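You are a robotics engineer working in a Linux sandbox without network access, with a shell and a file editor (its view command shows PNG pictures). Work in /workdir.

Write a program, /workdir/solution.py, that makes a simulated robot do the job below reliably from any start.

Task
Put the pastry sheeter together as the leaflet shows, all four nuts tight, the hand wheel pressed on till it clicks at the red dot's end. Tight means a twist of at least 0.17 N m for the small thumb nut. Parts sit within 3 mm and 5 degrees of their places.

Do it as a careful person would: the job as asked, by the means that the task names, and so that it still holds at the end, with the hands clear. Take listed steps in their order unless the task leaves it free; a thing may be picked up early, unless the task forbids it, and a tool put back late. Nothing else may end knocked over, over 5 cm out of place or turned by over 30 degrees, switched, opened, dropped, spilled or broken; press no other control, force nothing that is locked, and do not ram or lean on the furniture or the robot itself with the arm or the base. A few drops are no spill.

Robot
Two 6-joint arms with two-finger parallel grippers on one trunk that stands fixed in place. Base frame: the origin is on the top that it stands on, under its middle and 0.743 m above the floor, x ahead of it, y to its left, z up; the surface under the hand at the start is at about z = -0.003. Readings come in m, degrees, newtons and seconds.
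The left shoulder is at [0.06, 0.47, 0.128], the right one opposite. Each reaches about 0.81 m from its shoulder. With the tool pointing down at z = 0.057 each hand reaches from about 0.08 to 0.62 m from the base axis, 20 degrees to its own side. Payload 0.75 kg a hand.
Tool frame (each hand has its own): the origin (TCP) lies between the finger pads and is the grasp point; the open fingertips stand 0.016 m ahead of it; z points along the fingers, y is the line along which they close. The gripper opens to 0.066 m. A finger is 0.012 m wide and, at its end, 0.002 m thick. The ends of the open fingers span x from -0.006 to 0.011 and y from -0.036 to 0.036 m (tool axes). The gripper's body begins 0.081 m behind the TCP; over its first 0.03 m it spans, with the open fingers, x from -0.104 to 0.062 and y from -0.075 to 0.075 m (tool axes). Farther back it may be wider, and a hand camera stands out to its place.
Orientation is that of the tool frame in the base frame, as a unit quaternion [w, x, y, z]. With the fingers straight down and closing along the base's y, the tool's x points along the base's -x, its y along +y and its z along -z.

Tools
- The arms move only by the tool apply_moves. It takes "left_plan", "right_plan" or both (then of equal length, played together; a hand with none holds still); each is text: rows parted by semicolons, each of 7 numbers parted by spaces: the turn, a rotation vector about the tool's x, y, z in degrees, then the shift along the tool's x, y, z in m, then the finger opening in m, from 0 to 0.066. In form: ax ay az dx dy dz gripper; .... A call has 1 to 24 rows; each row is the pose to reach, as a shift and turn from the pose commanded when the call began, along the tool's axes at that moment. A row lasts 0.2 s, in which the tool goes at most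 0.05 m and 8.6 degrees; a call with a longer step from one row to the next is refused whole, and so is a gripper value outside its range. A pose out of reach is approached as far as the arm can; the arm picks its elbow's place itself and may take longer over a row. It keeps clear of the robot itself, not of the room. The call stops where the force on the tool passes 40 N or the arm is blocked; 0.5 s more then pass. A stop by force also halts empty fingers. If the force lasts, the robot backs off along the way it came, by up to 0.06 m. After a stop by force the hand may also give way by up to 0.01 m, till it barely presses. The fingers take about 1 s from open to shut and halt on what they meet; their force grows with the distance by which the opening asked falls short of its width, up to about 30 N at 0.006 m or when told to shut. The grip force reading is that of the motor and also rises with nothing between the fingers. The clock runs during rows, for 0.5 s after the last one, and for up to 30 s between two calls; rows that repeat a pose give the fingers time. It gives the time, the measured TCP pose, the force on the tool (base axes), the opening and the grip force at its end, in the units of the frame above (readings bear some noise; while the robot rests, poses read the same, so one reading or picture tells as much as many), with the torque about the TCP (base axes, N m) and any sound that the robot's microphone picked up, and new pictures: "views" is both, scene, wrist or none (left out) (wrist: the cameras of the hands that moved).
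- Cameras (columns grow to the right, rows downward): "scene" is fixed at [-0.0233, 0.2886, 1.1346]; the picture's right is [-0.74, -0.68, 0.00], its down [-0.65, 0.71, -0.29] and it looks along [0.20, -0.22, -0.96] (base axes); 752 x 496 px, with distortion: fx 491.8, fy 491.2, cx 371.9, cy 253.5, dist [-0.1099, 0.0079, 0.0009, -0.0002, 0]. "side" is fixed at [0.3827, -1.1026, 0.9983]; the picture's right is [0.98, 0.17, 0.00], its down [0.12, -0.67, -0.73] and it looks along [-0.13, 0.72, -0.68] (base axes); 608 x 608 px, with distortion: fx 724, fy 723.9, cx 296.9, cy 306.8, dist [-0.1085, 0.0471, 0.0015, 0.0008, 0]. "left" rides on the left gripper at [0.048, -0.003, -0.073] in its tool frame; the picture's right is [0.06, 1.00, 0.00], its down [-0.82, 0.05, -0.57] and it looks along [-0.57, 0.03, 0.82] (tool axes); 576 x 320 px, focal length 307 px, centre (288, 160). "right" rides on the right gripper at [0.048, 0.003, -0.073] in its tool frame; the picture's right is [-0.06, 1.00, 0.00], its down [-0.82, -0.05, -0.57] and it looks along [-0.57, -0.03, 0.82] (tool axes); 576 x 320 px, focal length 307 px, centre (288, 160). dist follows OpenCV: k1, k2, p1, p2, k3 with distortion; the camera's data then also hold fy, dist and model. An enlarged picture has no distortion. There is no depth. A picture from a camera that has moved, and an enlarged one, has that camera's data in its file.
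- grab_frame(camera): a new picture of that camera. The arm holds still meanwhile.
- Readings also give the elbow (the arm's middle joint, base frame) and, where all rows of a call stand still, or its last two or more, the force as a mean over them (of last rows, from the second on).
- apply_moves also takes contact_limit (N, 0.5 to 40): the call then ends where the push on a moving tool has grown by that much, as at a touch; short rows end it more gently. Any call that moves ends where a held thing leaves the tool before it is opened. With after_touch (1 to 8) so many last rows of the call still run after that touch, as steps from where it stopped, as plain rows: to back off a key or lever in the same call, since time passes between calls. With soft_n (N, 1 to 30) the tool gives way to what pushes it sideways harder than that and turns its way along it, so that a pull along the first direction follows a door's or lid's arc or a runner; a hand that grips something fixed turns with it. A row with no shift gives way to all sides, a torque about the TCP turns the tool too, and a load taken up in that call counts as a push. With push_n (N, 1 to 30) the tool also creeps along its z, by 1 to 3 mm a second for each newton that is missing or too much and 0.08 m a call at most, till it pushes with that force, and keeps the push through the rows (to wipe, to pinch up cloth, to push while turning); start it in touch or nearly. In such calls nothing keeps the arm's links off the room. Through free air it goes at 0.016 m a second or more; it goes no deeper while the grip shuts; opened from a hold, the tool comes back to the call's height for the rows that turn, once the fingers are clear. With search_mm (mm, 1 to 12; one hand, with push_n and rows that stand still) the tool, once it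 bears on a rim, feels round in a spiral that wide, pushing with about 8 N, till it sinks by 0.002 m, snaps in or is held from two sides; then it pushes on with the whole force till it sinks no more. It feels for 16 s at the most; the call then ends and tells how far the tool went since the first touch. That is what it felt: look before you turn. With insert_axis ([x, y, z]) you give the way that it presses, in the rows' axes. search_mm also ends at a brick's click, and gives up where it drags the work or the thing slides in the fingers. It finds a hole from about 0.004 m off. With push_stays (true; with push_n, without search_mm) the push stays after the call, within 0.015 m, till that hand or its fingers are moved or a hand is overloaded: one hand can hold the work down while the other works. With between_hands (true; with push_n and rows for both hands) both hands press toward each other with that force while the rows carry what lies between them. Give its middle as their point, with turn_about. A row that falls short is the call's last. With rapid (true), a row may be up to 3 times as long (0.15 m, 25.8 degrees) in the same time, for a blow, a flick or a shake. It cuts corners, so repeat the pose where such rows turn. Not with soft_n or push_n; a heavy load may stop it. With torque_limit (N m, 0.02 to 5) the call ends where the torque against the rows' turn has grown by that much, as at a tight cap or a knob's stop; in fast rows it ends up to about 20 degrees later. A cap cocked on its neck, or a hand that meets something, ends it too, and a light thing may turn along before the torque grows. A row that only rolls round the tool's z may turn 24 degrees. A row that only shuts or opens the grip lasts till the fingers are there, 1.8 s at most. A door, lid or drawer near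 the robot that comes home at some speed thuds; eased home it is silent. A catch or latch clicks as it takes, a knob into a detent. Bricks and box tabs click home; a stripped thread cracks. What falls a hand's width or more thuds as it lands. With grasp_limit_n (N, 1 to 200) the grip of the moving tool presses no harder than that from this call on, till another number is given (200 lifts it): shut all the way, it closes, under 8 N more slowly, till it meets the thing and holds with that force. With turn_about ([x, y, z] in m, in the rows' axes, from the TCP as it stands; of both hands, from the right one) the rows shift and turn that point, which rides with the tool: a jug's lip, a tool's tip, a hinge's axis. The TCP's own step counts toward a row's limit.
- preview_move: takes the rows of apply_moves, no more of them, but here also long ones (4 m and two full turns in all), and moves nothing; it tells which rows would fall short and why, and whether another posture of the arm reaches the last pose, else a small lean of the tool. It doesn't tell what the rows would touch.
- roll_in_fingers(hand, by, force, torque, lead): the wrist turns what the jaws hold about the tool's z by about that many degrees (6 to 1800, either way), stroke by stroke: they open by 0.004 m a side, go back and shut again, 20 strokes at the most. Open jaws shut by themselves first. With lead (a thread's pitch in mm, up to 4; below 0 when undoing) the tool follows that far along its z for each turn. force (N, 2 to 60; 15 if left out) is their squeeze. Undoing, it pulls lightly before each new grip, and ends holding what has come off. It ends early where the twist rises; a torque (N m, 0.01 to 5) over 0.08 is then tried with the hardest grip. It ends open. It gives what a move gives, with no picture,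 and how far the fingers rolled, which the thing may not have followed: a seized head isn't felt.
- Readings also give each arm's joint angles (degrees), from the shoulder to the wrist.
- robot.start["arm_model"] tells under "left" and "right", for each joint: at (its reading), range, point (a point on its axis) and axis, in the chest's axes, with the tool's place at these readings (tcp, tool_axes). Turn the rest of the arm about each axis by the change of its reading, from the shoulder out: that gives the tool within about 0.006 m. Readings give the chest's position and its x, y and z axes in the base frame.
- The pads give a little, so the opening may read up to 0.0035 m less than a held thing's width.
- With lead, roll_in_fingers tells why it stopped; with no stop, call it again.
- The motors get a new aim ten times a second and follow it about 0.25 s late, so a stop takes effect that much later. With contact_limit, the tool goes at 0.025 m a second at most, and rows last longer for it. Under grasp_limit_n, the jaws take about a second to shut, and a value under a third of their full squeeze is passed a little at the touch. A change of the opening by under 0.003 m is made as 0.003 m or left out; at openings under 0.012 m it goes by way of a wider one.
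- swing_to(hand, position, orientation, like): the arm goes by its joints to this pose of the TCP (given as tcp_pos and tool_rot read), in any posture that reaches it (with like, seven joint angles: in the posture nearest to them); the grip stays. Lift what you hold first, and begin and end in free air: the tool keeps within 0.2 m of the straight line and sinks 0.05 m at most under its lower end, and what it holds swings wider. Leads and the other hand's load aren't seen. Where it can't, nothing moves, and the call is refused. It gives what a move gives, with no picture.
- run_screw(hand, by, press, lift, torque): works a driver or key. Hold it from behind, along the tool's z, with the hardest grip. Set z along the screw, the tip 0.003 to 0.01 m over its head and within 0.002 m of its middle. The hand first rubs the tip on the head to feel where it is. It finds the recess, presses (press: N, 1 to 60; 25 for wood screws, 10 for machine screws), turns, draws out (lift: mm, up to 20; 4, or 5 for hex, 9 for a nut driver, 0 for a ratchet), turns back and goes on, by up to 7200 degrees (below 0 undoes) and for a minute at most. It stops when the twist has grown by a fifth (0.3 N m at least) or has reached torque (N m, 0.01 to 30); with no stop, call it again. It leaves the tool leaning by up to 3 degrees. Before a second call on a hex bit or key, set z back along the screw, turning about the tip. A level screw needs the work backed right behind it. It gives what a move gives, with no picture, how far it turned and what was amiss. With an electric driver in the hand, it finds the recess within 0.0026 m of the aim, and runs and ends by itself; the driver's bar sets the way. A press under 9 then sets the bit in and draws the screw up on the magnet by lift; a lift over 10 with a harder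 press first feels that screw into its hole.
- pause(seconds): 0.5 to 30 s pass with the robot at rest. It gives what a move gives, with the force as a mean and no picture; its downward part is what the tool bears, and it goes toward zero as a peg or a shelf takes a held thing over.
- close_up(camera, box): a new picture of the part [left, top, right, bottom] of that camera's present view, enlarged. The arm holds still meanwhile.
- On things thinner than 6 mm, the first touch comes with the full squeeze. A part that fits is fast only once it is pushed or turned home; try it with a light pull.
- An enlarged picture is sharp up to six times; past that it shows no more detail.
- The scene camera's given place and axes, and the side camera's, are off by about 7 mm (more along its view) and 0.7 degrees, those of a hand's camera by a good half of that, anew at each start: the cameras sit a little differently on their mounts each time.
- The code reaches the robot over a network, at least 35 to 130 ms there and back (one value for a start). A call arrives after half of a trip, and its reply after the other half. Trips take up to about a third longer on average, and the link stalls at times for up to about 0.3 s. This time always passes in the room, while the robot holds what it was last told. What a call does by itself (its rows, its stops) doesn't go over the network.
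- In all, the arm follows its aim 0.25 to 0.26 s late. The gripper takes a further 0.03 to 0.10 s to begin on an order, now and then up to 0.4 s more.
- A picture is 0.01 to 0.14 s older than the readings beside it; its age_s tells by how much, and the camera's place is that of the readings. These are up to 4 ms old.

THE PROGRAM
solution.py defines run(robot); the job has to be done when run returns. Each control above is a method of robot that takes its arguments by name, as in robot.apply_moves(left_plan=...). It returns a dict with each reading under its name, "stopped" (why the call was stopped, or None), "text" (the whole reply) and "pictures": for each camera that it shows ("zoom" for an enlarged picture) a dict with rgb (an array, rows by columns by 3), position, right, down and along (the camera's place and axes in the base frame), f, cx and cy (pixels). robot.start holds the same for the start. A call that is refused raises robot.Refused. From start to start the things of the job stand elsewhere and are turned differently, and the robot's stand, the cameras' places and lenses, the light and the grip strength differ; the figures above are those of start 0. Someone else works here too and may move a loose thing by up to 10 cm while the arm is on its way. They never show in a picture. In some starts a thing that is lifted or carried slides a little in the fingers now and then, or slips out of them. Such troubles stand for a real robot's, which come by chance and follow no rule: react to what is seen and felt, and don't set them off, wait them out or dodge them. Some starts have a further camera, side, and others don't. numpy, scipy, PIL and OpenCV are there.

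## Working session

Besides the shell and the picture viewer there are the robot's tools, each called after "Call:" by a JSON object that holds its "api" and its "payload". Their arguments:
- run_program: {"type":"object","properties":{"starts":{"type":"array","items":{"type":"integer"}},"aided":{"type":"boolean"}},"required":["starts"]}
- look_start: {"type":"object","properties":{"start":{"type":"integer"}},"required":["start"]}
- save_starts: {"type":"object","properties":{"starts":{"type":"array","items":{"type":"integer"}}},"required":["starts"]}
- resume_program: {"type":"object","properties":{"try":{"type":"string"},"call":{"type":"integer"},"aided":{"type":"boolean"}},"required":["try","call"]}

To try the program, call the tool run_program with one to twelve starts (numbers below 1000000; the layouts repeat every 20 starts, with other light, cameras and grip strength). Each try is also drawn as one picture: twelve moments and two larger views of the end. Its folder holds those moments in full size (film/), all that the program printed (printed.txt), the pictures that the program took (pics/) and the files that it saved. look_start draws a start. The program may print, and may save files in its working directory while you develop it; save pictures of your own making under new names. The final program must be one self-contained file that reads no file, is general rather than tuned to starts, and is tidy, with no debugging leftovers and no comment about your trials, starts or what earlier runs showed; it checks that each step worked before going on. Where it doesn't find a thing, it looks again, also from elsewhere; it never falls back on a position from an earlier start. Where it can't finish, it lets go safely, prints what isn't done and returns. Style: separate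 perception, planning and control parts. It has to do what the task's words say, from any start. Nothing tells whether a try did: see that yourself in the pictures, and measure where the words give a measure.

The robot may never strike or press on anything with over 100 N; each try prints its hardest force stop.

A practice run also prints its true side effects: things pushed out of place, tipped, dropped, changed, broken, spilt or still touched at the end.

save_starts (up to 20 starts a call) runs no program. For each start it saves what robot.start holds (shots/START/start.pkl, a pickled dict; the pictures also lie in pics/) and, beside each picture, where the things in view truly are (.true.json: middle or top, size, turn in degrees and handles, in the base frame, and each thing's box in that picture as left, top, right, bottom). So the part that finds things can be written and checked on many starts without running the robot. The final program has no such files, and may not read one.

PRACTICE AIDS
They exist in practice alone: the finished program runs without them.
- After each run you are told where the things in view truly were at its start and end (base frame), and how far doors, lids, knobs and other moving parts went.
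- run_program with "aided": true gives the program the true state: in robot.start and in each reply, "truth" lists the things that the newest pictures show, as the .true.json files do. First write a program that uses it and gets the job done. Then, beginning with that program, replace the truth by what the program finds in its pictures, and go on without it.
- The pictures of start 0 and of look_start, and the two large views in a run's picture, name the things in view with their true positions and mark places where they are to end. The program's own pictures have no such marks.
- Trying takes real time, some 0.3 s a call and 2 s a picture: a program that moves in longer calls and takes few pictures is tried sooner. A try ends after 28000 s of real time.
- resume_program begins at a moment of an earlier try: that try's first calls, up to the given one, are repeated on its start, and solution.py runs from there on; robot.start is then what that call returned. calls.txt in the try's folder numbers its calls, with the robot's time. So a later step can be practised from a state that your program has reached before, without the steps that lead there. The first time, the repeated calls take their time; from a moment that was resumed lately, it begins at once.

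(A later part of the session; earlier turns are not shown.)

```bash
cd /workdir; cat dev/t80.py dev/t81.py dev/x_pan.py; cat dev/mk.sh
```

```text
exec(open('/workdir/dev/lib.py').read())
from multiprocessing import Pool
cv2.setNumThreads(1)
def data_of(p):
    j=json.load(open(p[:-3]+'json')); j['rgb']=np.array(Image.open(p).convert('RGB')); return j
def search_of(d,which=1):
    ps=sorted(glob.glob(d+'/pics/*.png'),key=lambda p:int(os.path.basename(p).split('_')[0]))
    i=[k for k,p in enumerate(ps) if 'scene' in p][which]; it=iter(ps[i:])
    class R:
        start=dict(pictures=dict(scene=0))
        def grab_frame(s,**k): return dict(pictures=dict(scene=data_of(next(it))))
        def close_up(s,**k): return dict(pictures=dict(zoom=data_of(next(it))))
    class A:
        held=None; width=WIDEST
        def __init__(s,h): s.hand=h; s.tool=parking_pose(h); s.joints=joints_for(h,s.tool)
        bodies=Arm.bodies
    return Eyes(R(),World(),{h:A(h) for h in HANDS}).overview()
def runs(): return sorted([d for d in glob.glob('runs/0[456]*') if int(d[5:8])>=int(os.environ.get('FROM',50)) and glob.glob(d+'/pics/01[0-3]_scene.png')+glob.glob(d+'/pics/00[7-9]_scene.png') and os.path.exists(d+'/calls.txt') and 'swing_to' in open(d+'/calls.txt').read(300)],key=lambda d:(int(d.split('start')[1])%20,d))
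def one(d):
    s=search_of(d); t=time.process_time()
    score,size,where=s.find_with_size("leaflet",spun([turn(EZ,-15)],1.5,30))
    return d,score,size,where,time.process_time()-t
def report(res):
    last=None
    for d,score,size,where,t in res:
        st=int(d.split('start')[1])
        if st%20!=last: print(f'\nL{st%20}',end=' '); last=st%20
        print(f"{d[6:8]}.{st}:{score:.2f}"+(f" {size:.2f} {where[0,3]*1000:.0f},{where[1,3]*1000:.0f},{heading(where[:3,0]):.0f}" if size else ''),end=' | ')
    print('\n',np.mean([r[-1] for r in res]))
if __name__=='__main__':
    with Pool(os.cpu_count()) as P: report(P.map(one,runs(),1))
exec(open('/workdir/dev/t80.py').read().split("if __name__")[0])
ims=[]
for a in sys.argv[1:]:
    r,st=a.split('.'); s=search_of(f'runs/0{r}_start{st}')
    fits=[(fit,size) for size in (0.94,1,1.06) for fit in s.find([(shape_of('leaflet',size),SAME)],spun([turn(EZ,-15)],1.5,30),0)]
    print(a,' | '.join(f"{f.score:.2f} {z} {(s.grounded(f.where,SAME)[:2,3]*1000).round()}" for f,z in fits if f.score>0.2))
    f,z=max(fits,key=lambda e:e[0].score); p,t,rim=visible_edges(s.view,[(shape_of('leaflet',z),SAME)],f.where); im=s.view.rgb.copy()
    for q in s.view.pixels(moved(f.where,p)): cv2.circle(im,tuple(q.astype(int)),2,(255,0,255),-1)
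    ims.append(cv2.resize(im[:750,350:1400],None,fx=.72,fy=.72,interpolation=cv2.INTER_AREA))
cv2.imwrite('dev/m.png',np.vstack([np.hstack(ims[i:i+2]) for i in range(0,len(ims),2)])[...,::-1])
_leave=Handler.leave
def leave(s,where):
    a=np.random.default_rng(int(abs(s.arm.tool[0,3])*1e6)).uniform(0,2*np.pi); off=2.8*MM*np.array([np.cos(a),np.sin(a),0])
    s.arm.move(shift(s.frame[:3,:3]@off)@s.arm.tool,pace=0.002,touching=True); print('put off by',(off[:2]/MM).round(1),'watch',(s.watch.wide.camera[:3,3]/MM).round()); _leave(s,where)
Handler.leave=leave
_ex=Watch.examine
def ex(s,thing,b,scr):
    r=_ex(s,thing,b,scr); print(int(r),(thing.where[:2,3]/MM).round(1),'%.2f'%D.score,end='; '); return r
Watch.examine=ex
def run(robot):
    robot=Spy(robot); job=Job(robot); w=job.world
    job.look_for=(lambda f:lambda kinds:f([k for k in kinds if k=='pan']))(job.look_for)
    job.get_ready(); job.fit('pan',next(iter(vacant_seats(w,'pan')))); pan=w.seated[0]; print('\nother views:',end=' ')
    seat=pose(pan.where[:3,:3],w.kit.sized(PARTS['pan'].seats[0])[:3,3]); seat=levelled(seat,w.kit.sized(PARTS['pan'].seats[0]))
    for arm in job.look_at(moved(w.frame.where,pan.middle),(0.24,0.3),4):
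        Watch(job.eyes,arm).examine(pan,[Belief(seat,spread((0.05,0.05,1),(2,2,0.1)))],[])
    job.wind_up()
#!/bin/bash
# usage: mk.sh [tail [run.start checkpoint-prefix]]   builds solution.py
cd /workdir; if [ -z "$1" ]; then cat src/[a-y]_*.py > solution.py; else cat src/[a-y]_*.py dev/z_debug.py dev/x_$1.py > solution.py
python3 - "$2" "$3" <<'P' >> solution.py
import sys,pickle,glob,base64,zlib
if not sys.argv[1]: print('BLOB=None'); sys.exit()
a,_,b=sys.argv[1].partition('.'); d=sorted(glob.glob(f'runs/{int(a):03d}_start{b or "*"}'))[0]; f=open(d+'/states.pkl','rb')
while True:
    s=pickle.load(f)
    if s[1].split()[0]==sys.argv[2]: break
print('BLOB=',base64.b64encode(zlib.compress(pickle.dumps(s)))); print('resume',d,s[0],file=sys.stderr)
P
fi; python3 -m py_compile solution.py && wc -l solution.py
```

```bash
cd /workdir; sed -n 95,163p src/c_parts.py; sed -n 95,185p src/f_eyes.py; sed -n 1,135p src/k_job.py
```

```text
def wheel_stand_solids():
    jaws = [box((s * 6.6, s * 13.9), (-26, 26), (5.7, 18.8), "brown", 0.8) for s in SIDES]
    return [box((-20, 20), (-35, 35), (0, 5.7), "brown", 0.8)] + jaws, []


def leaflet_solids():
    """The leaflet leans back along x; the lower part of its printed grid serves as marks."""
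    up, face = np.array([0.53, 0, 0.848]), np.array([-0.848, 0, 0.53])
    rules = [line(h * up - 209 * EY, h * up + 209 * EY, face) for h in (8, 90)]
    rules += [line(y * EY + 8 * up, y * EY + 90 * up, face) for y in (-209, -84, 42, 126, 209)]
    rules += [line(y * EY + 90 * up, y * EY + 178 * up, face) for y in (-209, -126, -42, 42, 126, 209)]
    corners = [y * EY + h * up + x * EX for y in (-218, 218) for h, x in ((0, 0), (298, 0), (0, 120))]
    return [polyhedron(corners, "white", 0.01, 8)], rules


SOLIDS = {
    "frame": frame_solids,
    "pan": pan_solids,
    "brass bearing": lambda: block_solids(18, True, False, "brass"),
    "steel roller": lambda: roller_solids(118, "steel"),
    "long end": lambda: ([cylinder((101, 0, 0), (118, 0, 0), 5, "steel", taper=1.2)], []),
    "short end": lambda: ([cylinder((96.5, 0, 0), (98, 0, 0), 5, "steel", taper=1.2)], []),
    "blue block": lambda: block_solids(39, True, True, "blue"),
    "white roller": lambda: roller_solids(98, "white"),
    "black bearing": lambda: block_solids(24.4, False, True, "black"),
    "board": board_solids,
    "guard": guard_solids,
    "bar": bar_solids,
    "nut": nut_solids,
    "wheel": wheel_solids,
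    "roller rest": roller_rest_solids,
    "guard holder": guard_holder_solids,
    "wheel stand": wheel_stand_solids,
    "leaflet": leaflet_solids,
}


@functools.lru_cache(maxsize=None)
def shape_of(kind, scale):
    return Shape(*SOLIDS[kind](), scale)


def finger_solids(opening, spare=0):
    """The two fingers at an opening in mm, the pointed halves first."""
    sections = [((-2.7, 7.3), (0, 1.6), 16), ((-20.5 - spare, 17.2 + spare), (5, 24.4), -34),
                ((-28, 26), (7, 29), -55), ((-28, 33), (7, 30), -73)]
    return [polyhedron([(x, s * (y + opening / 2), z) for xs, ys, z in piece for x in xs for y in ys],
                       "black", 0.01, pitch)
            for piece, pitch in ((sections[:2], 2), (sections[1:], 5)) for s in SIDES]


@functools.lru_cache(maxsize=None)
def hand_shape(opening):
    body = [((-22, 22), (-76, 76), (-92, -73)), ((22, 62), (-11, 11), (-110, -74)),
            ((-118, -40), (-22, 22), (-140, -92)), ((-40, 22), (-40, 40), (-110, -81)),
            ((-40, 36), (-42, 42), (-230, -110))]
    return Shape(finger_solids(opening, 2.8) + [box(*spans, "black", 0.01, 8) for spans in body])


@functools.lru_cache(maxsize=None)
def finger_shape(opening):
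    return Shape(finger_solids(opening))


def hand_at(opening):
    return hand_shape(round(opening / MM))


    def whole(self, name, camera=None):
        return Picture(self.robot.grab_frame(camera=name)["pictures"][name], camera)

    def enlarged(self, name, wide, low, high):
        size = wide.size * np.clip(((high - low) / wide.size).max(), 0.17, 0.999)
        low = np.clip((low + high - size) / 2, 0, wide.size - size - 0.01)
        reply = self.robot.close_up(camera=name, box=np.r_[low, low + size].tolist())
        return Picture(reply["pictures"]["zoom"], wide.camera)

    def hand_picture(self, arm):
        return self.whole(arm.hand, arm.tool @ arm.mount)

    def close_to(self, arm, wide, points, margin):
        pixels = wide.pixels(points)
        return self.enlarged(arm.hand, wide, pixels.min(0) - margin, pixels.max(0) + margin)

    def overview(self, name="scene"):
        """A search of the table as a fixed camera sees it, the robot itself ruled out."""
        wide = self.whole(name)
        wide.camera = self.corrections[name] @ wide.told
        pictures = [wide]
        for corner in itertools.product((0, 0.32, 0.64), repeat=2):
            grid = wide.size * (corner + np.array(list(itertools.product(np.linspace(0, 0.36, 6), repeat=2))))
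            if (np.abs(wide.on_level(grid, 0)[:, :2] - (0.31, 0)) < (0.41, 0.58)).all(1).any():
                pictures.append(self.enlarged(name, wide, grid[0], grid[-1]))
        return self.search(plan_view(pictures, *self.TABLE, self.world.level))

    def survey(self, arm, point):
        """The same for the table round a point, as a hand's camera sees it."""
        return self.search(plan_view([self.hand_picture(arm)], *(point[:2, None] + (-0.17, 0.17)), self.world.level))

    def search(self, view):
        search = Search(view, self.world.level)
        for shape, where, _ in fixtures():
            search.rule_out(shape, where)
        for arm in self.arms.values():
            search.rule_out(arm_shape(arm.hand, arm.joints, 30), SAME)
            search.rule_out(hand_at(arm.width), arm.tool)
        return search

    def find_frame(self):
        """Finds the leaflet and the frame, and from that the kit's size, roughly."""
        world = self.world
        for name in 2 * list(self.corrections):
            search = self.overview(name)
            score, size, where = search.find_with_size("leaflet", spun([turn(EZ, -15)], 1.5, 30))
            if score > 0.15:
                world.leaflet = Thing("leaflet", shape_of("leaflet", size), where, 10)
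                search.rule_out(world.leaflet.shape, where)
            score, size, where = search.find_with_size("frame", spun([SAME], 5, 180))
            if score > 0.2:
                world.kit = Kit(size)
                world.frame = Thing("frame", world.kit.shape("frame"), where)
                return search.view
        raise Setback("the frame is nowhere to be seen")

    def true_up(self, name, search):
        """Corrects a fixed camera's pose by the frame, whose place the hands have measured."""
        where = self.world.frame.where
        doubt = carried(inverse(where) @ search.view.camera, spread(0.6, 6))
        fit = locate([search.view], self.world.assembly(), where, doubt)
        if fit.score > 0.2:
            self.corrections[name] = where @ inverse(fit.where)

    def is_gone(self, search, thing):
        """Whether a thing's place is in plain view without the thing."""
        fit = fit_edges([search.view], [(thing.shape, SAME)], thing.where, lying_doubt(thing, 3), reaches=(6, 4, 2))
        covered = silhouette(search.view, thing.shape, thing.where) > 0
        return (covered.any() and search.taken[covered].mean() < 0.2
                and fit.closure * colour_agreement(search.view, search.shades, thing.shape, fit.where) < 0.1)

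    def on_stand(self, search, kind):
        """Finds a stand together with the parts that it bears; the stand comes last."""
        kit = self.world.kit
        places = {name: kit.sized(T) for name, T in STANDS[kind].items() if self.world.missing(name)} | {kind: SAME}
        first = next(iter(places.values()))
        members = [(kit.shape(name), inverse(first) @ T) for name, T in places.items()]
        for fit in search.find(members, spun([first], turning_step(members[0][0])))[:2]:
            if fit.score > 0.2:
                where = search.grounded(fit.where @ inverse(first), SAME)
                yield [Thing(name, kit.shape(name), where @ T) for name, T in places.items()]

    def on_table(self, search, kind, faces, count):
        """Things that may be of this kind and lie on one of these faces, the likeliest first."""
        kit, found = self.world.kit, []
        shape = kit.shape(kind)
        for face in faces:
            lie = kit.lie(kind, face)
            span = 360 / sum(angle_between((lie @ twin)[2, :3], lie[2, :3]) < 1 for twin in kit.twins(kind))
            found += [(fit.score, Thing(kind, shape, search.grounded(fit.where, lie)))
                      for fit in search.find([(shape, SAME)], spun([lie], turning_step(shape), span), count)]
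# =============================================================================
# The job
# =============================================================================

MOST_STRIKING_FIRST = ("white roller", "board", "pan", "guard", "wheel", "blue block", "nut", "brass bearing",
                       "black bearing", "bar", "steel roller")


def parking_pose(hand):
    return shift((0.22, -0.455 * MIRROR[hand], 0.25)) @ turn(EY, 180)


class Job:
    def __init__(self, robot):
        self.robot, self.world = robot, World()
        self.arms = {hand: Arm(robot, hand) for hand in HANDS}
        for hand, arm in self.arms.items():
            arm.other = self.arms[OTHER[hand]]
        self.eyes = Eyes(robot, self.world, self.arms)
        self.handlers = {hand: Handler(arm, self.eyes) for hand, arm in self.arms.items()}

    def park(self, arm, room=None):
        if gap(arm.tool, parking_pose(arm.hand))[0] > 0.05:
            arm.travel(room or Room(self.world, more=arm.other.bodies()), parking_pose(arm.hand))

    def calibrate(self):
        """Looks at the frame from several postures of each arm."""
        world, eyes = self.world, self.eyes
        for arm in self.arms.values():
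            wide = eyes.hand_picture(arm)
            tips = [moved(arm.tool, corners[corners[:, 2] > 0]) for corners in fingertips(round(arm.width / MM)).corners]
            arm.mount = true_mount([eyes.close_to(arm, wide, tip, 50) for tip in tips], arm.mount, arm.width)
        for hand in sorted(HANDS, key=lambda hand: MIRROR[hand] * self.arms[hand].tool[1, 3]):
            self.arms[hand].swing(parking_pose(hand))
        overview = eyes.find_frame()
        calibration = Calibration(world.kit, world.frame.where, overview)
        room = Room(world, margin=0.025)
        room.level += 0.08
        target = moved(world.frame.where, world.frame.shape.middle)
        for arm in self.arms.values():
            postures = [joints_for(arm.hand, T) for distance in (0.32, 0.24)
                        for T in viewpoints(room, arm.hand, arm.mount, target, [distance])]
            for joints in spread_out(postures, 7):
                arm.travel(room, forward(arm.hand, joints))
                calibration.add(arm, eyes.whole(arm.hand, SAME))
            self.park(arm, room)
        calibration.finish(world, self.arms)
        for name in eyes.corrections:
            eyes.true_up(name, eyes.overview(name))

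    def get_ready(self):
        self.calibrate()
        search, leaflet = self.overview(), self.world.leaflet
        if leaflet:
            leaflet.where, leaflet.doubt = search.grounded(self.eyes.corrections["scene"] @ leaflet.where, SAME), 6.0
            self.world.outward[0] = leaflet.where[:3, 0]
            self.world.extent[0] = leaflet.where[:3, 0] @ leaflet.where[:3, 3] + 0.195
        for kind in filter(self.world.missing, MOST_STRIKING_FIRST):
            self.take_stock(search, kind, False, [])
        self.look_for(MOST_STRIKING_FIRST)

    def aloft(self):
        """The room for a hand that keeps above whatever may lie on the table."""
        room = Room(self.world, margin=0.005)
        room.level += 0.06
        return room

    def use(self, hand):
        self.park(self.arms[hand].other)
        return self.arms[hand]

    def look_at(self, point, distances, count=2):
        """Brings a hand's camera to bear on a point, from another side each time."""
        room = self.aloft()
        options = [(posture_cost(hand, T) + 5 * room.share_hidden(point, moved(T, arm.mount[:3, 3])), hand, T)
                   for hand, arm in self.arms.items() if not arm.held
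                   for T in itertools.islice(viewpoints(room, hand, arm.mount, point, distances), 25)]
        used = []
        for _ in range(count if options else 0):
            _, hand, tool = min(options, key=lambda option: option[0] + sum(
                np.divide(gap(self.arms[option[1]].tool, option[2]), (1, 200)))
                + sum(max(0, 3 - gap(T, option[2])[1] / 20) for T in used))
            used.append(tool)
            with contextlib.suppress(Setback):
                self.use(hand).travel(room, tool)
                yield self.arms[hand]

    def inspect(self, things):
        """Takes a closer look at what was seen from afar; gives what is truly there."""
        distances = 0.2 + 0.6 * things[0].shape.radius + np.array([0, 0.06])
        arms = self.look_at(np.mean([thing.middle for thing in things], 0), distances, 3)
        return self.eyes.identify(arms, things) if things[1:] else self.eyes.recognise(arms, things[0])

    def overview(self, name="scene"):
        for arm in self.arms.values():
            self.park(arm)
        return self.eyes.overview(name)

    def take_stock(self, search, kind, any_face, tried):
        """Finds the parts of this kind that are not accounted for."""
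        world = self.world
        for shape, where, _ in world.bodies():
            search.rule_out(shape, where)
        for things in itertools.islice(self.eyes.candidates(search, kind, any_face, tried), world.missing(kind) + 2):
            for thing in self.inspect(things):
                world.add(thing)
            if not world.missing(kind):
                return

    def searches(self, kinds):
        """Views of the table in which lost parts may be, the likeliest first."""
        world = self.world
        last = [np.r_[world.last_seen[kind][:2], world.level] for kind in kinds if kind in world.last_seen]
        near = (self.eyes.survey(arm, point) for point in last for arm in self.look_at(point, (0.26, 0.32), 3))
        yield from itertools.islice(near, 1)
        search = self.overview()
        search.rule_out(world.frame.shape, world.frame.where)
        if world.leaflet:
            search.rule_out(world.leaflet.shape, world.leaflet.where)
        for thing in [thing for thing in world.loose + world.stands if self.eyes.is_gone(search, thing)]:
            world.forget(thing)
        yield search
        yield from near
        if "side" in self.eyes.corrections:
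            yield self.overview("side")
        grid = [np.array((x, y, world.level)) for x in (0.02, 0.28, 0.52) for y in (-0.46, -0.23, 0, 0.23, 0.46)
                if x > 0.1 or abs(y) < 0.3]
        for point in sorted(grid, key=lambda point: sum(2 * np.linalg.norm(point - place) for place in last)
                            - search.share_hidden(point)):
            for arm in self.look_at(point, (0.28, 0.34), 1):
                yield self.eyes.survey(arm, point)

    def look_for(self, kinds):
        """Searches till these kinds are all there; whatever else is missing is noted on the way."""
        searches, tried = self.searches(kinds), {kind: list(self.world.doubted) for kind in PARTS}
```

```bash
cd /workdir; cat src/b_solids.py; sed -n 1,302p src/d_track.py
```

```text
# =============================================================================
# Shapes: every thing is a union of convex solids
# =============================================================================

MOST_PLANES = 14


class Solid:
    """A convex body: its corners, its bounding planes and samples of its edges.

    An edge sample holds the point on the axis of the edge's rounding (0:3), the
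    tangent (3:6), the normals of the two faces (6:9, 9:12), the rounding's radius
    (12) and, for the flank of a cylinder, which of its two outlines it is (13).
    """

    def __init__(self, corners, edges, colour):
        self.corners = np.asarray(corners, float)
        self.edges = np.asarray(edges, float).reshape(-1, 14)
        self.colour = colour
        planes = ConvexHull(self.corners).equations
        self.planes = planes[np.unique(planes.round(4) + 0.0, axis=0, return_index=True)[1]]


def stations(length, pitch):
    count = int(np.clip(round(length / pitch), 1, 40))
    return (np.arange(count) + 0.5) / count


def polyhedron(corners, colour, bevel=0.3, pitch=2.0):
    corners = np.asarray(corners, float)
    hull = ConvexHull(corners)
    edges = []
    for face, neighbours in enumerate(hull.neighbors):
        for other in neighbours[neighbours > face]:
            n1, n2 = hull.equations[face, :3], hull.equations[other, :3]
            if n1 @ n2 > 0.9999:
                continue
            a, b = corners[np.intersect1d(hull.simplices[face], hull.simplices[other])]
            inward = bevel * (n1 + n2) / (1 + n1 @ n2)
            edges += [np.r_[a + s * (b - a) - inward, unit(b - a), n1, n2, bevel, 0]
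                      for s in stations(np.linalg.norm(b - a), pitch)]
    return Solid(corners, edges, colour)


def box(xs, ys, zs, colour, bevel=0.3, pitch=2.0):
    return polyhedron(list(itertools.product(xs, ys, zs)), colour, bevel, pitch)


def prism(xs, outline, colour, bevel=0.3, pitch=2.0):
    return polyhedron([(x, y, z) for x in xs for y, z in outline], colour, bevel, pitch)


def cylinder(start, end, radius, colour, bevel=0.3, pitch=2.0, taper=0.0):
    """With taper, the far end has a chamfer of that size."""
    start, end = np.asarray(start, float), np.asarray(end, float)
    axis = unit(end - start)
    u = unit(np.cross(axis, EY if abs(axis[1]) < 0.9 else EX))
    v = np.cross(axis, u)

    def ring(count):
        angles = (np.arange(count) + 0.5) * 2 * np.pi / count
        return np.outer(np.cos(angles), u) + np.outer(np.sin(angles), v)

    shoulder = end - taper * axis
    edges = [np.r_[start + s * (shoulder - start), axis, u, u, radius, side]
             for s in stations(np.linalg.norm(shoulder - start), pitch) for side in (-1, 1)]
    for n in ring(int(np.clip(2 * np.pi * radius / pitch, 12, 48))):
        tangent, slant = np.cross(axis, n), unit(n + axis)
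        edges.append(np.r_[start + (radius - bevel) * n + bevel * axis, tangent, n, -axis, bevel, 0])
        if taper:
            edges.append(np.r_[shoulder + radius * n, tangent, n, slant, 0, 0])
            edges.append(np.r_[end + (radius - taper) * n, tangent, slant, axis, 0, 0])
        else:
            edges.append(np.r_[end + (radius - bevel) * n - bevel * axis, tangent, n, axis, bevel, 0])
    corners = np.vstack([centre + radius * ring(12) for centre in (start, end)])
    return Solid(corners, edges, colour)


def circle(centre, normal, radius):
    """Edge samples of a hole's rim or a printed dot on a flat face."""
    u = unit(np.cross(normal, EY))
    v = np.cross(normal, u)
    angles = np.arange(16) * np.pi / 8
    return [np.r_[centre + radius * n, np.cross(normal, n), normal, normal, 0, 0]
            for n in np.outer(np.cos(angles), u) + np.outer(np.sin(angles), v)]


def line(start, end, normal):
    """Edge samples of a printed line."""
    return [np.r_[start + s * (end - start), unit(end - start), normal, normal, 0, 0]
            for s in stations(np.linalg.norm(end - start), 8)]


class Shape:
    """Solids and face marks given in mm, brought to m at the scale of this kit."""

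    def __init__(self, solids, marks=(), scale=1.0):
        size = scale * MM
        self.colours = [solid.colour for solid in solids]
        self.corners = [solid.corners * size for solid in solids]
        self.planes = np.array([np.resize(solid.planes, (MOST_PLANES, 4)) for solid in solids])
        self.planes[..., 3] *= size
        groups = [solid.edges for solid in solids] + [np.array(mark) for mark in marks]
        self.owner = np.repeat(np.arange(len(groups)), [len(group) for group in groups])
        self.edges = np.vstack(groups)
        self.edges[:, [0, 1, 2, 12]] *= size
        every = np.vstack(self.corners)
        self.low, self.high = every.min(0), every.max(0)
        self.middle = (self.low + self.high) / 2
        self.radius = np.linalg.norm(every - self.middle, axis=1).max()
        self.centres = np.array([corners.mean(0) for corners in self.corners])
        self.radii = np.array([np.linalg.norm(c - c.mean(0), axis=1).max() for c in self.corners])
        plain = ~self._seams()
        self.edges, self.owner = self.edges[plain], self.owner[plain]
        points = np.vstack([every, self.edges[self.edges[:, 13] == 0, :3]])
        self.points = points[np.unique(points // (3 * MM), axis=0, return_index=True)[1]]

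    def _seams(self):
        """Which edge samples lie where one solid's face runs on flush into another's."""
        n1, n2 = self.edges[:, 6:9], self.edges[:, 9:12]
        cosine = (n1 * n2).sum(1, keepdims=True)
        sharp = self.edges[:, :3] + self.edges[:, 12:13] * (n1 + n2) / (1 + cosine)
        seams = np.zeros(len(sharp), bool)
        for face, other in ((n1, n2), (n2, n1)):
            beyond = sharp + 0.5 * MM * unit(other - cosine * face)
            seams |= ((self.distance(beyond - 0.05 * MM * face) < 0)
                      & (self.distance(beyond + 0.05 * MM * face) > 0))
        return seams & (cosine[:, 0] < 0.999) & (self.edges[:, 12] > 0)

    def crossings(self, points, eye, grown=0.0):
        """Which sight lines from points to the eye pass through which solids, and
        at what share of the way they leave them."""
        way = eye - points
        lengths = np.linalg.norm(way, axis=1, keepdims=True)
        offsets = eye - self.centres
        along = (way / lengths) @ offsets.T
        near = (offsets ** 2).sum(1) - along ** 2 < (self.radii + 2 * abs(grown)) ** 2
        line, solid = np.nonzero(near)
        normals = self.planes[solid, :, :3]
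        height = np.einsum("npk,nk->np", normals, points[line]) + self.planes[solid, :, 3] - grown
        rate = np.einsum("npk,nk->np", normals, way[line])
        share = -height / np.where(np.abs(rate) < 1e-12, 1e-12, rate)
        enter = np.where(rate <= -1e-12, share, 0).max(1, initial=0)
        leave = np.where(rate > -1e-12, share, 1).min(1, initial=1)
        through = enter < leave
        return line[through], solid[through], leave[through]

    def hides(self, points, eye, grown=0.0, owner=None):
        line, solid, _ = self.crossings(points, eye, grown)
        hidden = np.zeros(len(points), bool)
        hidden[line if owner is None else line[solid != owner[line]]] = True
        return hidden

    def outline(self, eye):
        """The edge points that an eye sees, their tangents, and which are silhouettes."""
        e = self.edges
        sight = e[:, 0:3] - eye
        front1 = (sight * e[:, 6:9]).sum(1) < -e[:, 12]
        front2 = (sight * e[:, 9:12]).sum(1) < -e[:, 12]
        shown = front1 | front2 | (e[:, 13] != 0)
        rim = ((front1 != front2) | (e[:, 13] != 0))[shown]
        e, sight = e[shown], sight[shown]
        tangent, radius, bisector = e[:, 3:6], e[:, 12:13], unit(e[:, 6:9] + e[:, 9:12])
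        sight = sight - (sight * tangent).sum(1, keepdims=True) * tangent
        ratio = np.minimum(radius / (np.linalg.norm(sight, axis=1, keepdims=True) + 1e-9), 1)
        across = np.cross(tangent, unit(sight))
        side = np.where(e[:, 13] != 0, e[:, 13], np.sign((across * bisector).sum(1)))
        grazing = side[:, None] * np.sqrt(1 - ratio ** 2) * across - ratio * unit(sight)
        points = e[:, 0:3] + radius * np.where(rim[:, None], grazing, bisector)
        free = ~self.hides(points, eye, -0.05 * MM, self.owner[shown]) & (ratio[:, 0] < 1)
        return points[free], tangent[free], rim[free]

    def distance(self, points):
        """A lower bound of each point's distance from the shape; below zero inside."""
        planes = self.planes.transpose(1, 0, 2).reshape(-1, 4)
        heights = planes[:, :3] @ points.T + planes[:, 3:]
        return heights.reshape(MOST_PLANES, -1, len(points)).max(0).min(0)

    def nearest(self, points, most):
        near = points[((points > self.low - most) & (points < self.high + most)).all(1)]
        return min(most, self.distance(near).min()) if len(near) else most

    def gap_to(self, other, where, most):
        """The distance to another shape at this pose in one's own axes, up to a limit."""
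        if np.linalg.norm(moved(where, other.middle) - self.middle) > self.radius + other.radius + most:
            return most
        return min(self.nearest(moved(where, other.points), most),
                   other.nearest(moved(inverse(where), self.points), most))


# =============================================================================
# Perception
# =============================================================================

class Picture:
    """A picture without distortion, and the pose of the camera that took it."""

    def __init__(self, data, camera=None):
        self.rgb = np.ascontiguousarray(data["rgb"], np.uint8)
        self.f, self.centre = float(data["f"]), np.array([data["cx"], data["cy"]], float)
        self.size = np.array(self.rgb.shape[1::-1])
        self.lens = np.array([[self.f, 0, data["cx"]], [0, data.get("fy", self.f), data["cy"]],
                              [0, 0, 1]])
        self.distortion = np.asarray(data.get("dist", np.zeros(5)), float)
        if self.distortion.any():
            plain = self.lens.copy()
            plain[1, 1] = self.f
            self.rgb = cv2.undistort(self.rgb, self.lens, self.distortion, None, plain)
        axes = np.column_stack([data["right"], data["down"], data["along"]])
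        self.told = pose(Rotation.from_matrix(axes).as_matrix(), data["position"])
        self.camera = self.told if camera is None else camera
        self.tones = cv2.GaussianBlur(self.rgb.astype(np.float32) @ TONE_AXES, (0, 0), 0.7)
        self.seen = np.ones(self.rgb.shape[:2], bool)
        self._fields = {}

    def pixels(self, points):
        local = moved(inverse(self.camera), points)
        return self.centre + self.f * local[..., :2] / np.maximum(local[..., 2:], 1e-4)

    def taken_from(self, camera):
        other = copy.copy(self)
        other.camera = camera
        return other

    def rays(self, pixels):
        flat = (np.asarray(pixels, float) - self.centre) / self.f
        return np.concatenate([flat, np.ones_like(flat[..., :1])], -1) @ self.camera[:3, :3].T

    def on_level(self, pixels, z):
        rays, eye = self.rays(pixels), self.camera[:3, 3]
        return eye + rays * (z - eye[2]) / np.minimum(rays[..., 2:], -1e-6)

    def holds(self, pixels, margin=2):
        return ((pixels >= margin) & (pixels <= self.size - margin)).all(-1)

    def sample(self, image, pixels):
        grid = (np.asarray(pixels) - 0.5).astype(np.float32).reshape(len(pixels), -1, 2)
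        values = cv2.remap(image, grid, None, cv2.INTER_LINEAR, borderMode=cv2.BORDER_REPLICATE)
        return values.reshape(np.shape(pixels)[:-1] + image.shape[2:])

    def edge_field(self, cell):
        """For eight directions, how clearly an edge runs through each cell of pixels."""
        if cell not in self._fields:
            xx = yy = xy = 0
            for tone in cv2.split(self.tones):
                tone = cv2.GaussianBlur(tone, (0, 0), 0.5 + 0.15 * cell)
                dx, dy = (cv2.Sobel(tone, cv2.CV_32F, *order, scale=0.125) for order in ((1, 0), (0, 1)))
                xx, yy, xy = xx + dx * dx, yy + dy * dy, xy + dx * dy
            power = xx + yy + 1e-6
            clear = power / (power + max(2.0 ** 2, 6 * float(np.median(power))))
            layers = []
            for angle in np.arange(8) * np.pi / 4:
                agree = np.maximum((math.cos(angle) * (xx - yy) + math.sin(angle) * 2 * xy) / power, 0)
                layer = cv2.blur(clear * agree ** 2, (cell | 1, cell | 1))
                layers.append(layer[cell // 2::cell, cell // 2::cell].copy())
            self._fields[cell] = np.array(layers)
        return self._fields[cell]


# Brightness and two colour differences; colour counts more, as shadows have none.
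TONE_AXES = np.array([[0.33, 0.8, 0.4], [0.34, -0.8, 0.4], [0.33, 0, -0.8]], np.float32)


def depth_doubt(picture, where, share=0.015):
    """A thing that is a little larger and as much farther off looks the same."""
    sight = share * np.r_[0, 0, 0, moved(inverse(where), picture.camera[:3, 3])]
    return np.outer(sight, sight)


def visible_edges(picture, members, where, screens=()):
    """The edge points of a rigid group of (shape, pose in the group) that a picture
    shows past the screens, (shape, pose in the room); all in the group's axes."""
    eye = moved(inverse(where), picture.camera[:3, 3])
    blockers = [(shape, T, -0.05 * MM) for shape, T in members]
    blockers += [(shape, inverse(where) @ T, grown) for shape, T, grown in screens]
    found = []
    for index, (shape, T) in enumerate(members):
        points, tangents, rim = shape.outline(moved(inverse(T), eye))
        found.append(np.c_[moved(T, points), tangents @ T[:3, :3].T, rim, np.full(len(rim), index)])
    found = np.vstack(found)
    found = found[picture.holds(picture.pixels(moved(where, found[:, :3])), 3)]
    for index, (shape, T, grown) in enumerate(blockers):
        back = inverse(T)
        hidden = shape.hides(moved(back, found[:, :3]), moved(back, eye), grown)
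        found = found[~hidden | (found[:, 7] == index)]
    return found[:, :3], found[:, 3:6], found[:, 6] > 0


def drawn(picture, where, points, tangents):
    """Where edge points fall in a picture, and the edges' normals there."""
    pixels = picture.pixels(moved(where, points))
    along = unit(picture.pixels(moved(where, points + 0.1 * MM * tangents)) - pixels)
    return pixels, along[:, ::-1] * (1, -1)


def direction_bins(normals):
    return np.round(np.arctan2(normals[:, 1], normals[:, 0]) * 8 / np.pi).astype(int) % 8


def thinned(pixels, normals, cell):
    keys = np.floor(pixels / cell).astype(int) @ (8, 80000) + direction_bins(normals)
    return np.unique(keys, return_index=True)[1]


def worth_of(normals, rim):
    """Silhouettes count more than inner edges, and rare directions more than common ones."""
    alike = np.abs(normals @ normals.T) > 0.9
    worth = np.where(rim, 1.0, 0.5) / np.sqrt(alike.sum(1) + 3)
    return (worth * 0.75 * len(worth) / (worth.sum() + 1e-9)).astype(np.float32)


class Drawing:
    """The edge points of a model that a picture should show.

    A model is off by the same amount all along an edge, so all the points
    together count for no more than a few independent ones."""
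    INDEPENDENT, MODEL_ERROR = 12, 0.15 * MM

    def __init__(self, picture, members, where, screens):
        points, tangents, rim = visible_edges(picture, members, where, screens)
        pixels, normals = drawn(picture, where, points, tangents)
        keep = thinned(pixels, normals, 3)
        self.picture, self.points, self.rim = picture, points[keep], rim[keep]
        self.pixels, self.normals = pixels[keep], normals[keep]
        self.worth = worth_of(self.normals, self.rim)
        depths = moved(inverse(picture.camera) @ where, self.points)[:, 2]
        self.weights = (self.worth * self.INDEPENDENT / (self.worth.sum() + 25)
                        / (0.3 ** 2 + (self.MODEL_ERROR * picture.f / depths) ** 2))

    def shifts(self, where):
        """How far each point has gone across its edge, and how that changes with the pose."""
        to_camera = inverse(self.picture.camera) @ where
        local = moved(to_camera, self.points)
        flat = local[:, :2] / local[:, 2:]
        gone = ((self.picture.centre + self.picture.f * flat - self.pixels) * self.normals).sum(1)
        pull = np.c_[self.normals, -(flat * self.normals).sum(1)] * self.picture.f / local[:, 2:]
        pull = pull @ to_camera[:3, :3]
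        return gone, np.c_[np.cross(self.points, pull), pull]

    def firmness(self, where):
        slopes = self.shifts(where)[1]
        return slopes.T * self.weights @ slopes


class EdgeMatches(Drawing):
    """For each point of a drawing, the edges of the picture that lie near it."""
    CHOICES = 4

    def __init__(self, picture, members, where, screens, reach):
        super().__init__(picture, members, where, screens)
        self.offsets = self.clarity = np.zeros((0, self.CHOICES))
        if len(self.points):
            self._search(int(reach) + 2)

    def _search(self, reach):
        across = np.arange(-reach - 1, reach + 2)[None, :, None, None] * self.normals[:, None, None]
        tangents = (self.normals[:, ::-1] * (1, -1))[:, None, None]
        grid = self.pixels[:, None, None] + across + np.arange(-2, 3)[:, None] * tangents
        tones = self.picture.sample(self.picture.tones, grid)
        profile = tones.mean(2)
        slope = np.linalg.norm(profile[:, 2:] - profile[:, :-2], axis=2) / 2
        sideways = np.linalg.norm(tones[:, 1:-1, 3:].sum(2) - tones[:, 1:-1, :2].sum(2), axis=2) / 6
        before, here, after = slope[:, :-2], slope[:, 1:-1], slope[:, 2:]
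        strongest = cv2.dilate(slope, np.ones((1, 7), np.uint8))[:, 1:-1]
        peak = (here > before) & (here >= after) & (here > 0.3 * strongest)
        peak &= here > 2 * sideways[:, 1:-1]
        floor = max(1.5, 2.5 * np.quantile(slope, 0.3))
        clarity = peak * here ** 2 / (here ** 2 + floor ** 2) * np.sqrt(here / (strongest + 1e-6))
        offsets = np.arange(1 - reach, reach) + 0.5 * (after - before) / np.maximum(
            2 * here - before - after, 1e-6)
        best = np.argsort(-clarity, axis=1)[:, :self.CHOICES]
        self.clarity = np.take_along_axis(clarity, best, 1)
        self.offsets = np.where(self.clarity > 0, np.take_along_axis(offsets, best, 1), 99)

    def residuals(self, where, tolerance):
        """Each point's distance from its likeliest edge, the trust in that edge, and
        how the distance changes with a step of the pose."""
        gone, slopes = self.shifts(where)
        misses = self.offsets - gone[:, None]
        trust = self.clarity * np.exp(-0.5 * (misses / tolerance) ** 2)
        choice = np.arange(len(gone)), trust.argmax(1)
        return misses[choice], trust[choice], slopes

    def closure(self, where):
        """Cuts the outline into sectors, in which a long thing's ends count as much as its
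        sides, and tells how well the weaker half of them agrees with the picture."""
        pixels, trust = self.pixels[self.rim], self.residuals(where, 2.0)[1][self.rim]
        if len(trust) < 12:
            return 0.0
        rounded = np.linalg.svd(pixels - pixels.mean(0), full_matrices=False)[0]
        sectors = np.round(heading((rounded / (np.ptp(rounded, axis=0) + 1e-9)).T) / 45) % 8
        means = sorted(trust[sectors == sector].mean() for sector in set(sectors))
        return np.mean(means[:(len(means) + 1) // 2])


@dataclass(eq=False)
class Fit:
    where: np.ndarray
    covariance: np.ndarray  # in the pose's own axes
    score: float            # how well the edges agree, from 0 to 1
    closure: float          # the same for the weaker half of the outline
    count: int
    strain: float           # standard deviations from the prior


def fit_edges(pictures, members, prior, covariance, screens=(), start=None, reaches=(8, 4, 2)):
    """Pulls a model onto the edges of the pictures, against a Gaussian prior."""
    stiffness = np.linalg.inv(covariance)
    where = prior if start is None else start
    for reach in reaches:
        matches = [EdgeMatches(picture, members, where, screens, reach) for picture in pictures]
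        weights = np.concatenate([match.weights for match in matches])
        for tolerance in np.maximum(reach * np.array([0.6, 0.45, 0.35, 0.25]), 0.9):
            misses, trust, slopes = map(np.concatenate, zip(
                *(match.residuals(where, tolerance) for match in matches)))
            weighted = slopes.T * trust * weights * 2 / tolerance
            firmness = weighted @ slopes + stiffness
            stray = to_step(inverse(prior) @ where)
            where = where @ from_step(np.linalg.solve(firmness, weighted @ misses - stiffness @ stray))
    trust = np.concatenate([match.residuals(where, 1.0)[1] for match in matches])
    worth = np.concatenate([match.worth for match in matches])
    return Fit(where, np.linalg.inv(firmness), trust @ worth / (worth.sum() + 3),
               matches[0].closure(where), len(worth), np.sqrt(stray @ stiffness @ stray))


def slide(field, cell, steps, pixels, normals, worth):
    """Slides a drawing over a padded edge field; gives the score of each shift."""
    windows = np.lib.stride_tricks.sliding_window_view(field, (2 * steps + 1,) * 2, axis=(1, 2))
    columns, rows = np.clip(pixels // cell, 0, np.array(windows.shape[2:0:-1]) - 1).astype(int).T
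    return np.tensordot(worth / (worth.sum() + 3), windows[direction_bins(normals), rows, columns], 1)


def guesses(picture, members, prior, covariance, screens=(), count=3, most=150):
    """Searches a picture coarsely within three standard deviations of a prior pose.

    The drawing of the model is bent in the ways that the prior allows, and each
    bent drawing is slid over the picture. Gives the best (score, pose) pairs."""
    points, tangents, rim = visible_edges(picture, members, prior, screens)
    keep = thinned(*drawn(picture, prior, points, tangents), 3)
    keep = keep[::len(keep) // 250 + 1]
    if len(keep) < 10:
        return []
    points, tangents = points[keep], tangents[keep]
    pixels, normals = drawn(picture, prior, points, tangents)
    worth = worth_of(normals, rim[keep])
    root = np.linalg.cholesky(covariance)
    flow = np.stack([picture.pixels(moved(prior @ from_step(0.01 * step), points)) - pixels
                     for step in root.T], -1) / 0.01
    _, sizes, modes = np.linalg.svd((flow - flow.mean(0)).reshape(-1, 6), full_matrices=False)
    sizes = np.maximum(sizes / np.sqrt(len(points)), 1e-6)
    for cell in (2, 3, 4, 6, 8, 12):
        halves = np.minimum((2.5 * sizes / cell + 0.5).astype(int), 10)
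        if np.prod(2 * halves + 1) <= most:
            break
    grid = np.array(list(itertools.product(*(range(-half, half + 1) for half in halves))))
    grid = grid * cell / sizes
    steps = int(min(3 * np.linalg.norm(flow.mean(0), 2), 150) / cell) + 1
    field = np.pad(picture.edge_field(cell), ((0, 0), (steps, steps), (steps, steps)))
    tried = []
    for amounts in grid[np.linalg.norm(grid, axis=1) < 4]:
        bent, normals = drawn(picture, prior @ from_step(root @ (amounts @ modes)), points, tangents)
        _, score, _, peak = cv2.minMaxLoc(slide(field, cell, steps, bent, normals, worth))
        tried.append((score * (1 - 0.005 * amounts @ amounts), bent + cell * (np.array(peak) - steps)))
    chosen = []
    for score, aim in sorted(tried, key=lambda entry: -entry[0]):
        if len(chosen) < count and all(np.abs(aim - other).mean() > cell for _, other in chosen):
            chosen.append((score, aim))
    flow = flow.reshape(-1, 6)
    firmness = flow.T @ flow + 4 * cell ** 2 * np.eye(6)
    results = []
    for score, aim in chosen:
        amounts = np.zeros(6)
        for _ in range(4):
            miss = aim - picture.pixels(moved(prior @ from_step(root @ amounts), points))
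            amounts += np.linalg.solve(firmness, flow.T @ miss.ravel() - 4 * cell ** 2 * amounts)
        results.append((score, prior @ from_step(root @ amounts)))
    return results


def locate(pictures, members, prior, covariance, screens=(), count=3, most=150, slack=0, last=None):
    """The best fit of a model near a prior pose.

    The first picture serves the search, which is wider than the prior by the slack.
    The pose in which the model was last seen gets a try as well."""
    starts = [start for _, start in guesses(pictures[0], members, prior, covariance + slack, screens, count, most)]
    fits = [fit_edges(pictures[:1], members, prior, covariance + slack, screens, start, (6, 3))
            for start in starts + [prior if last is None else last]]
    best = max(fits, key=lambda fit: fit.score - 0.002 * fit.strain ** 2)
    reaches = (3, 2) if len(pictures) == 1 else (8, 4, 2)
    return fit_edges(pictures, members, prior, covariance, screens, best.where, reaches)
```

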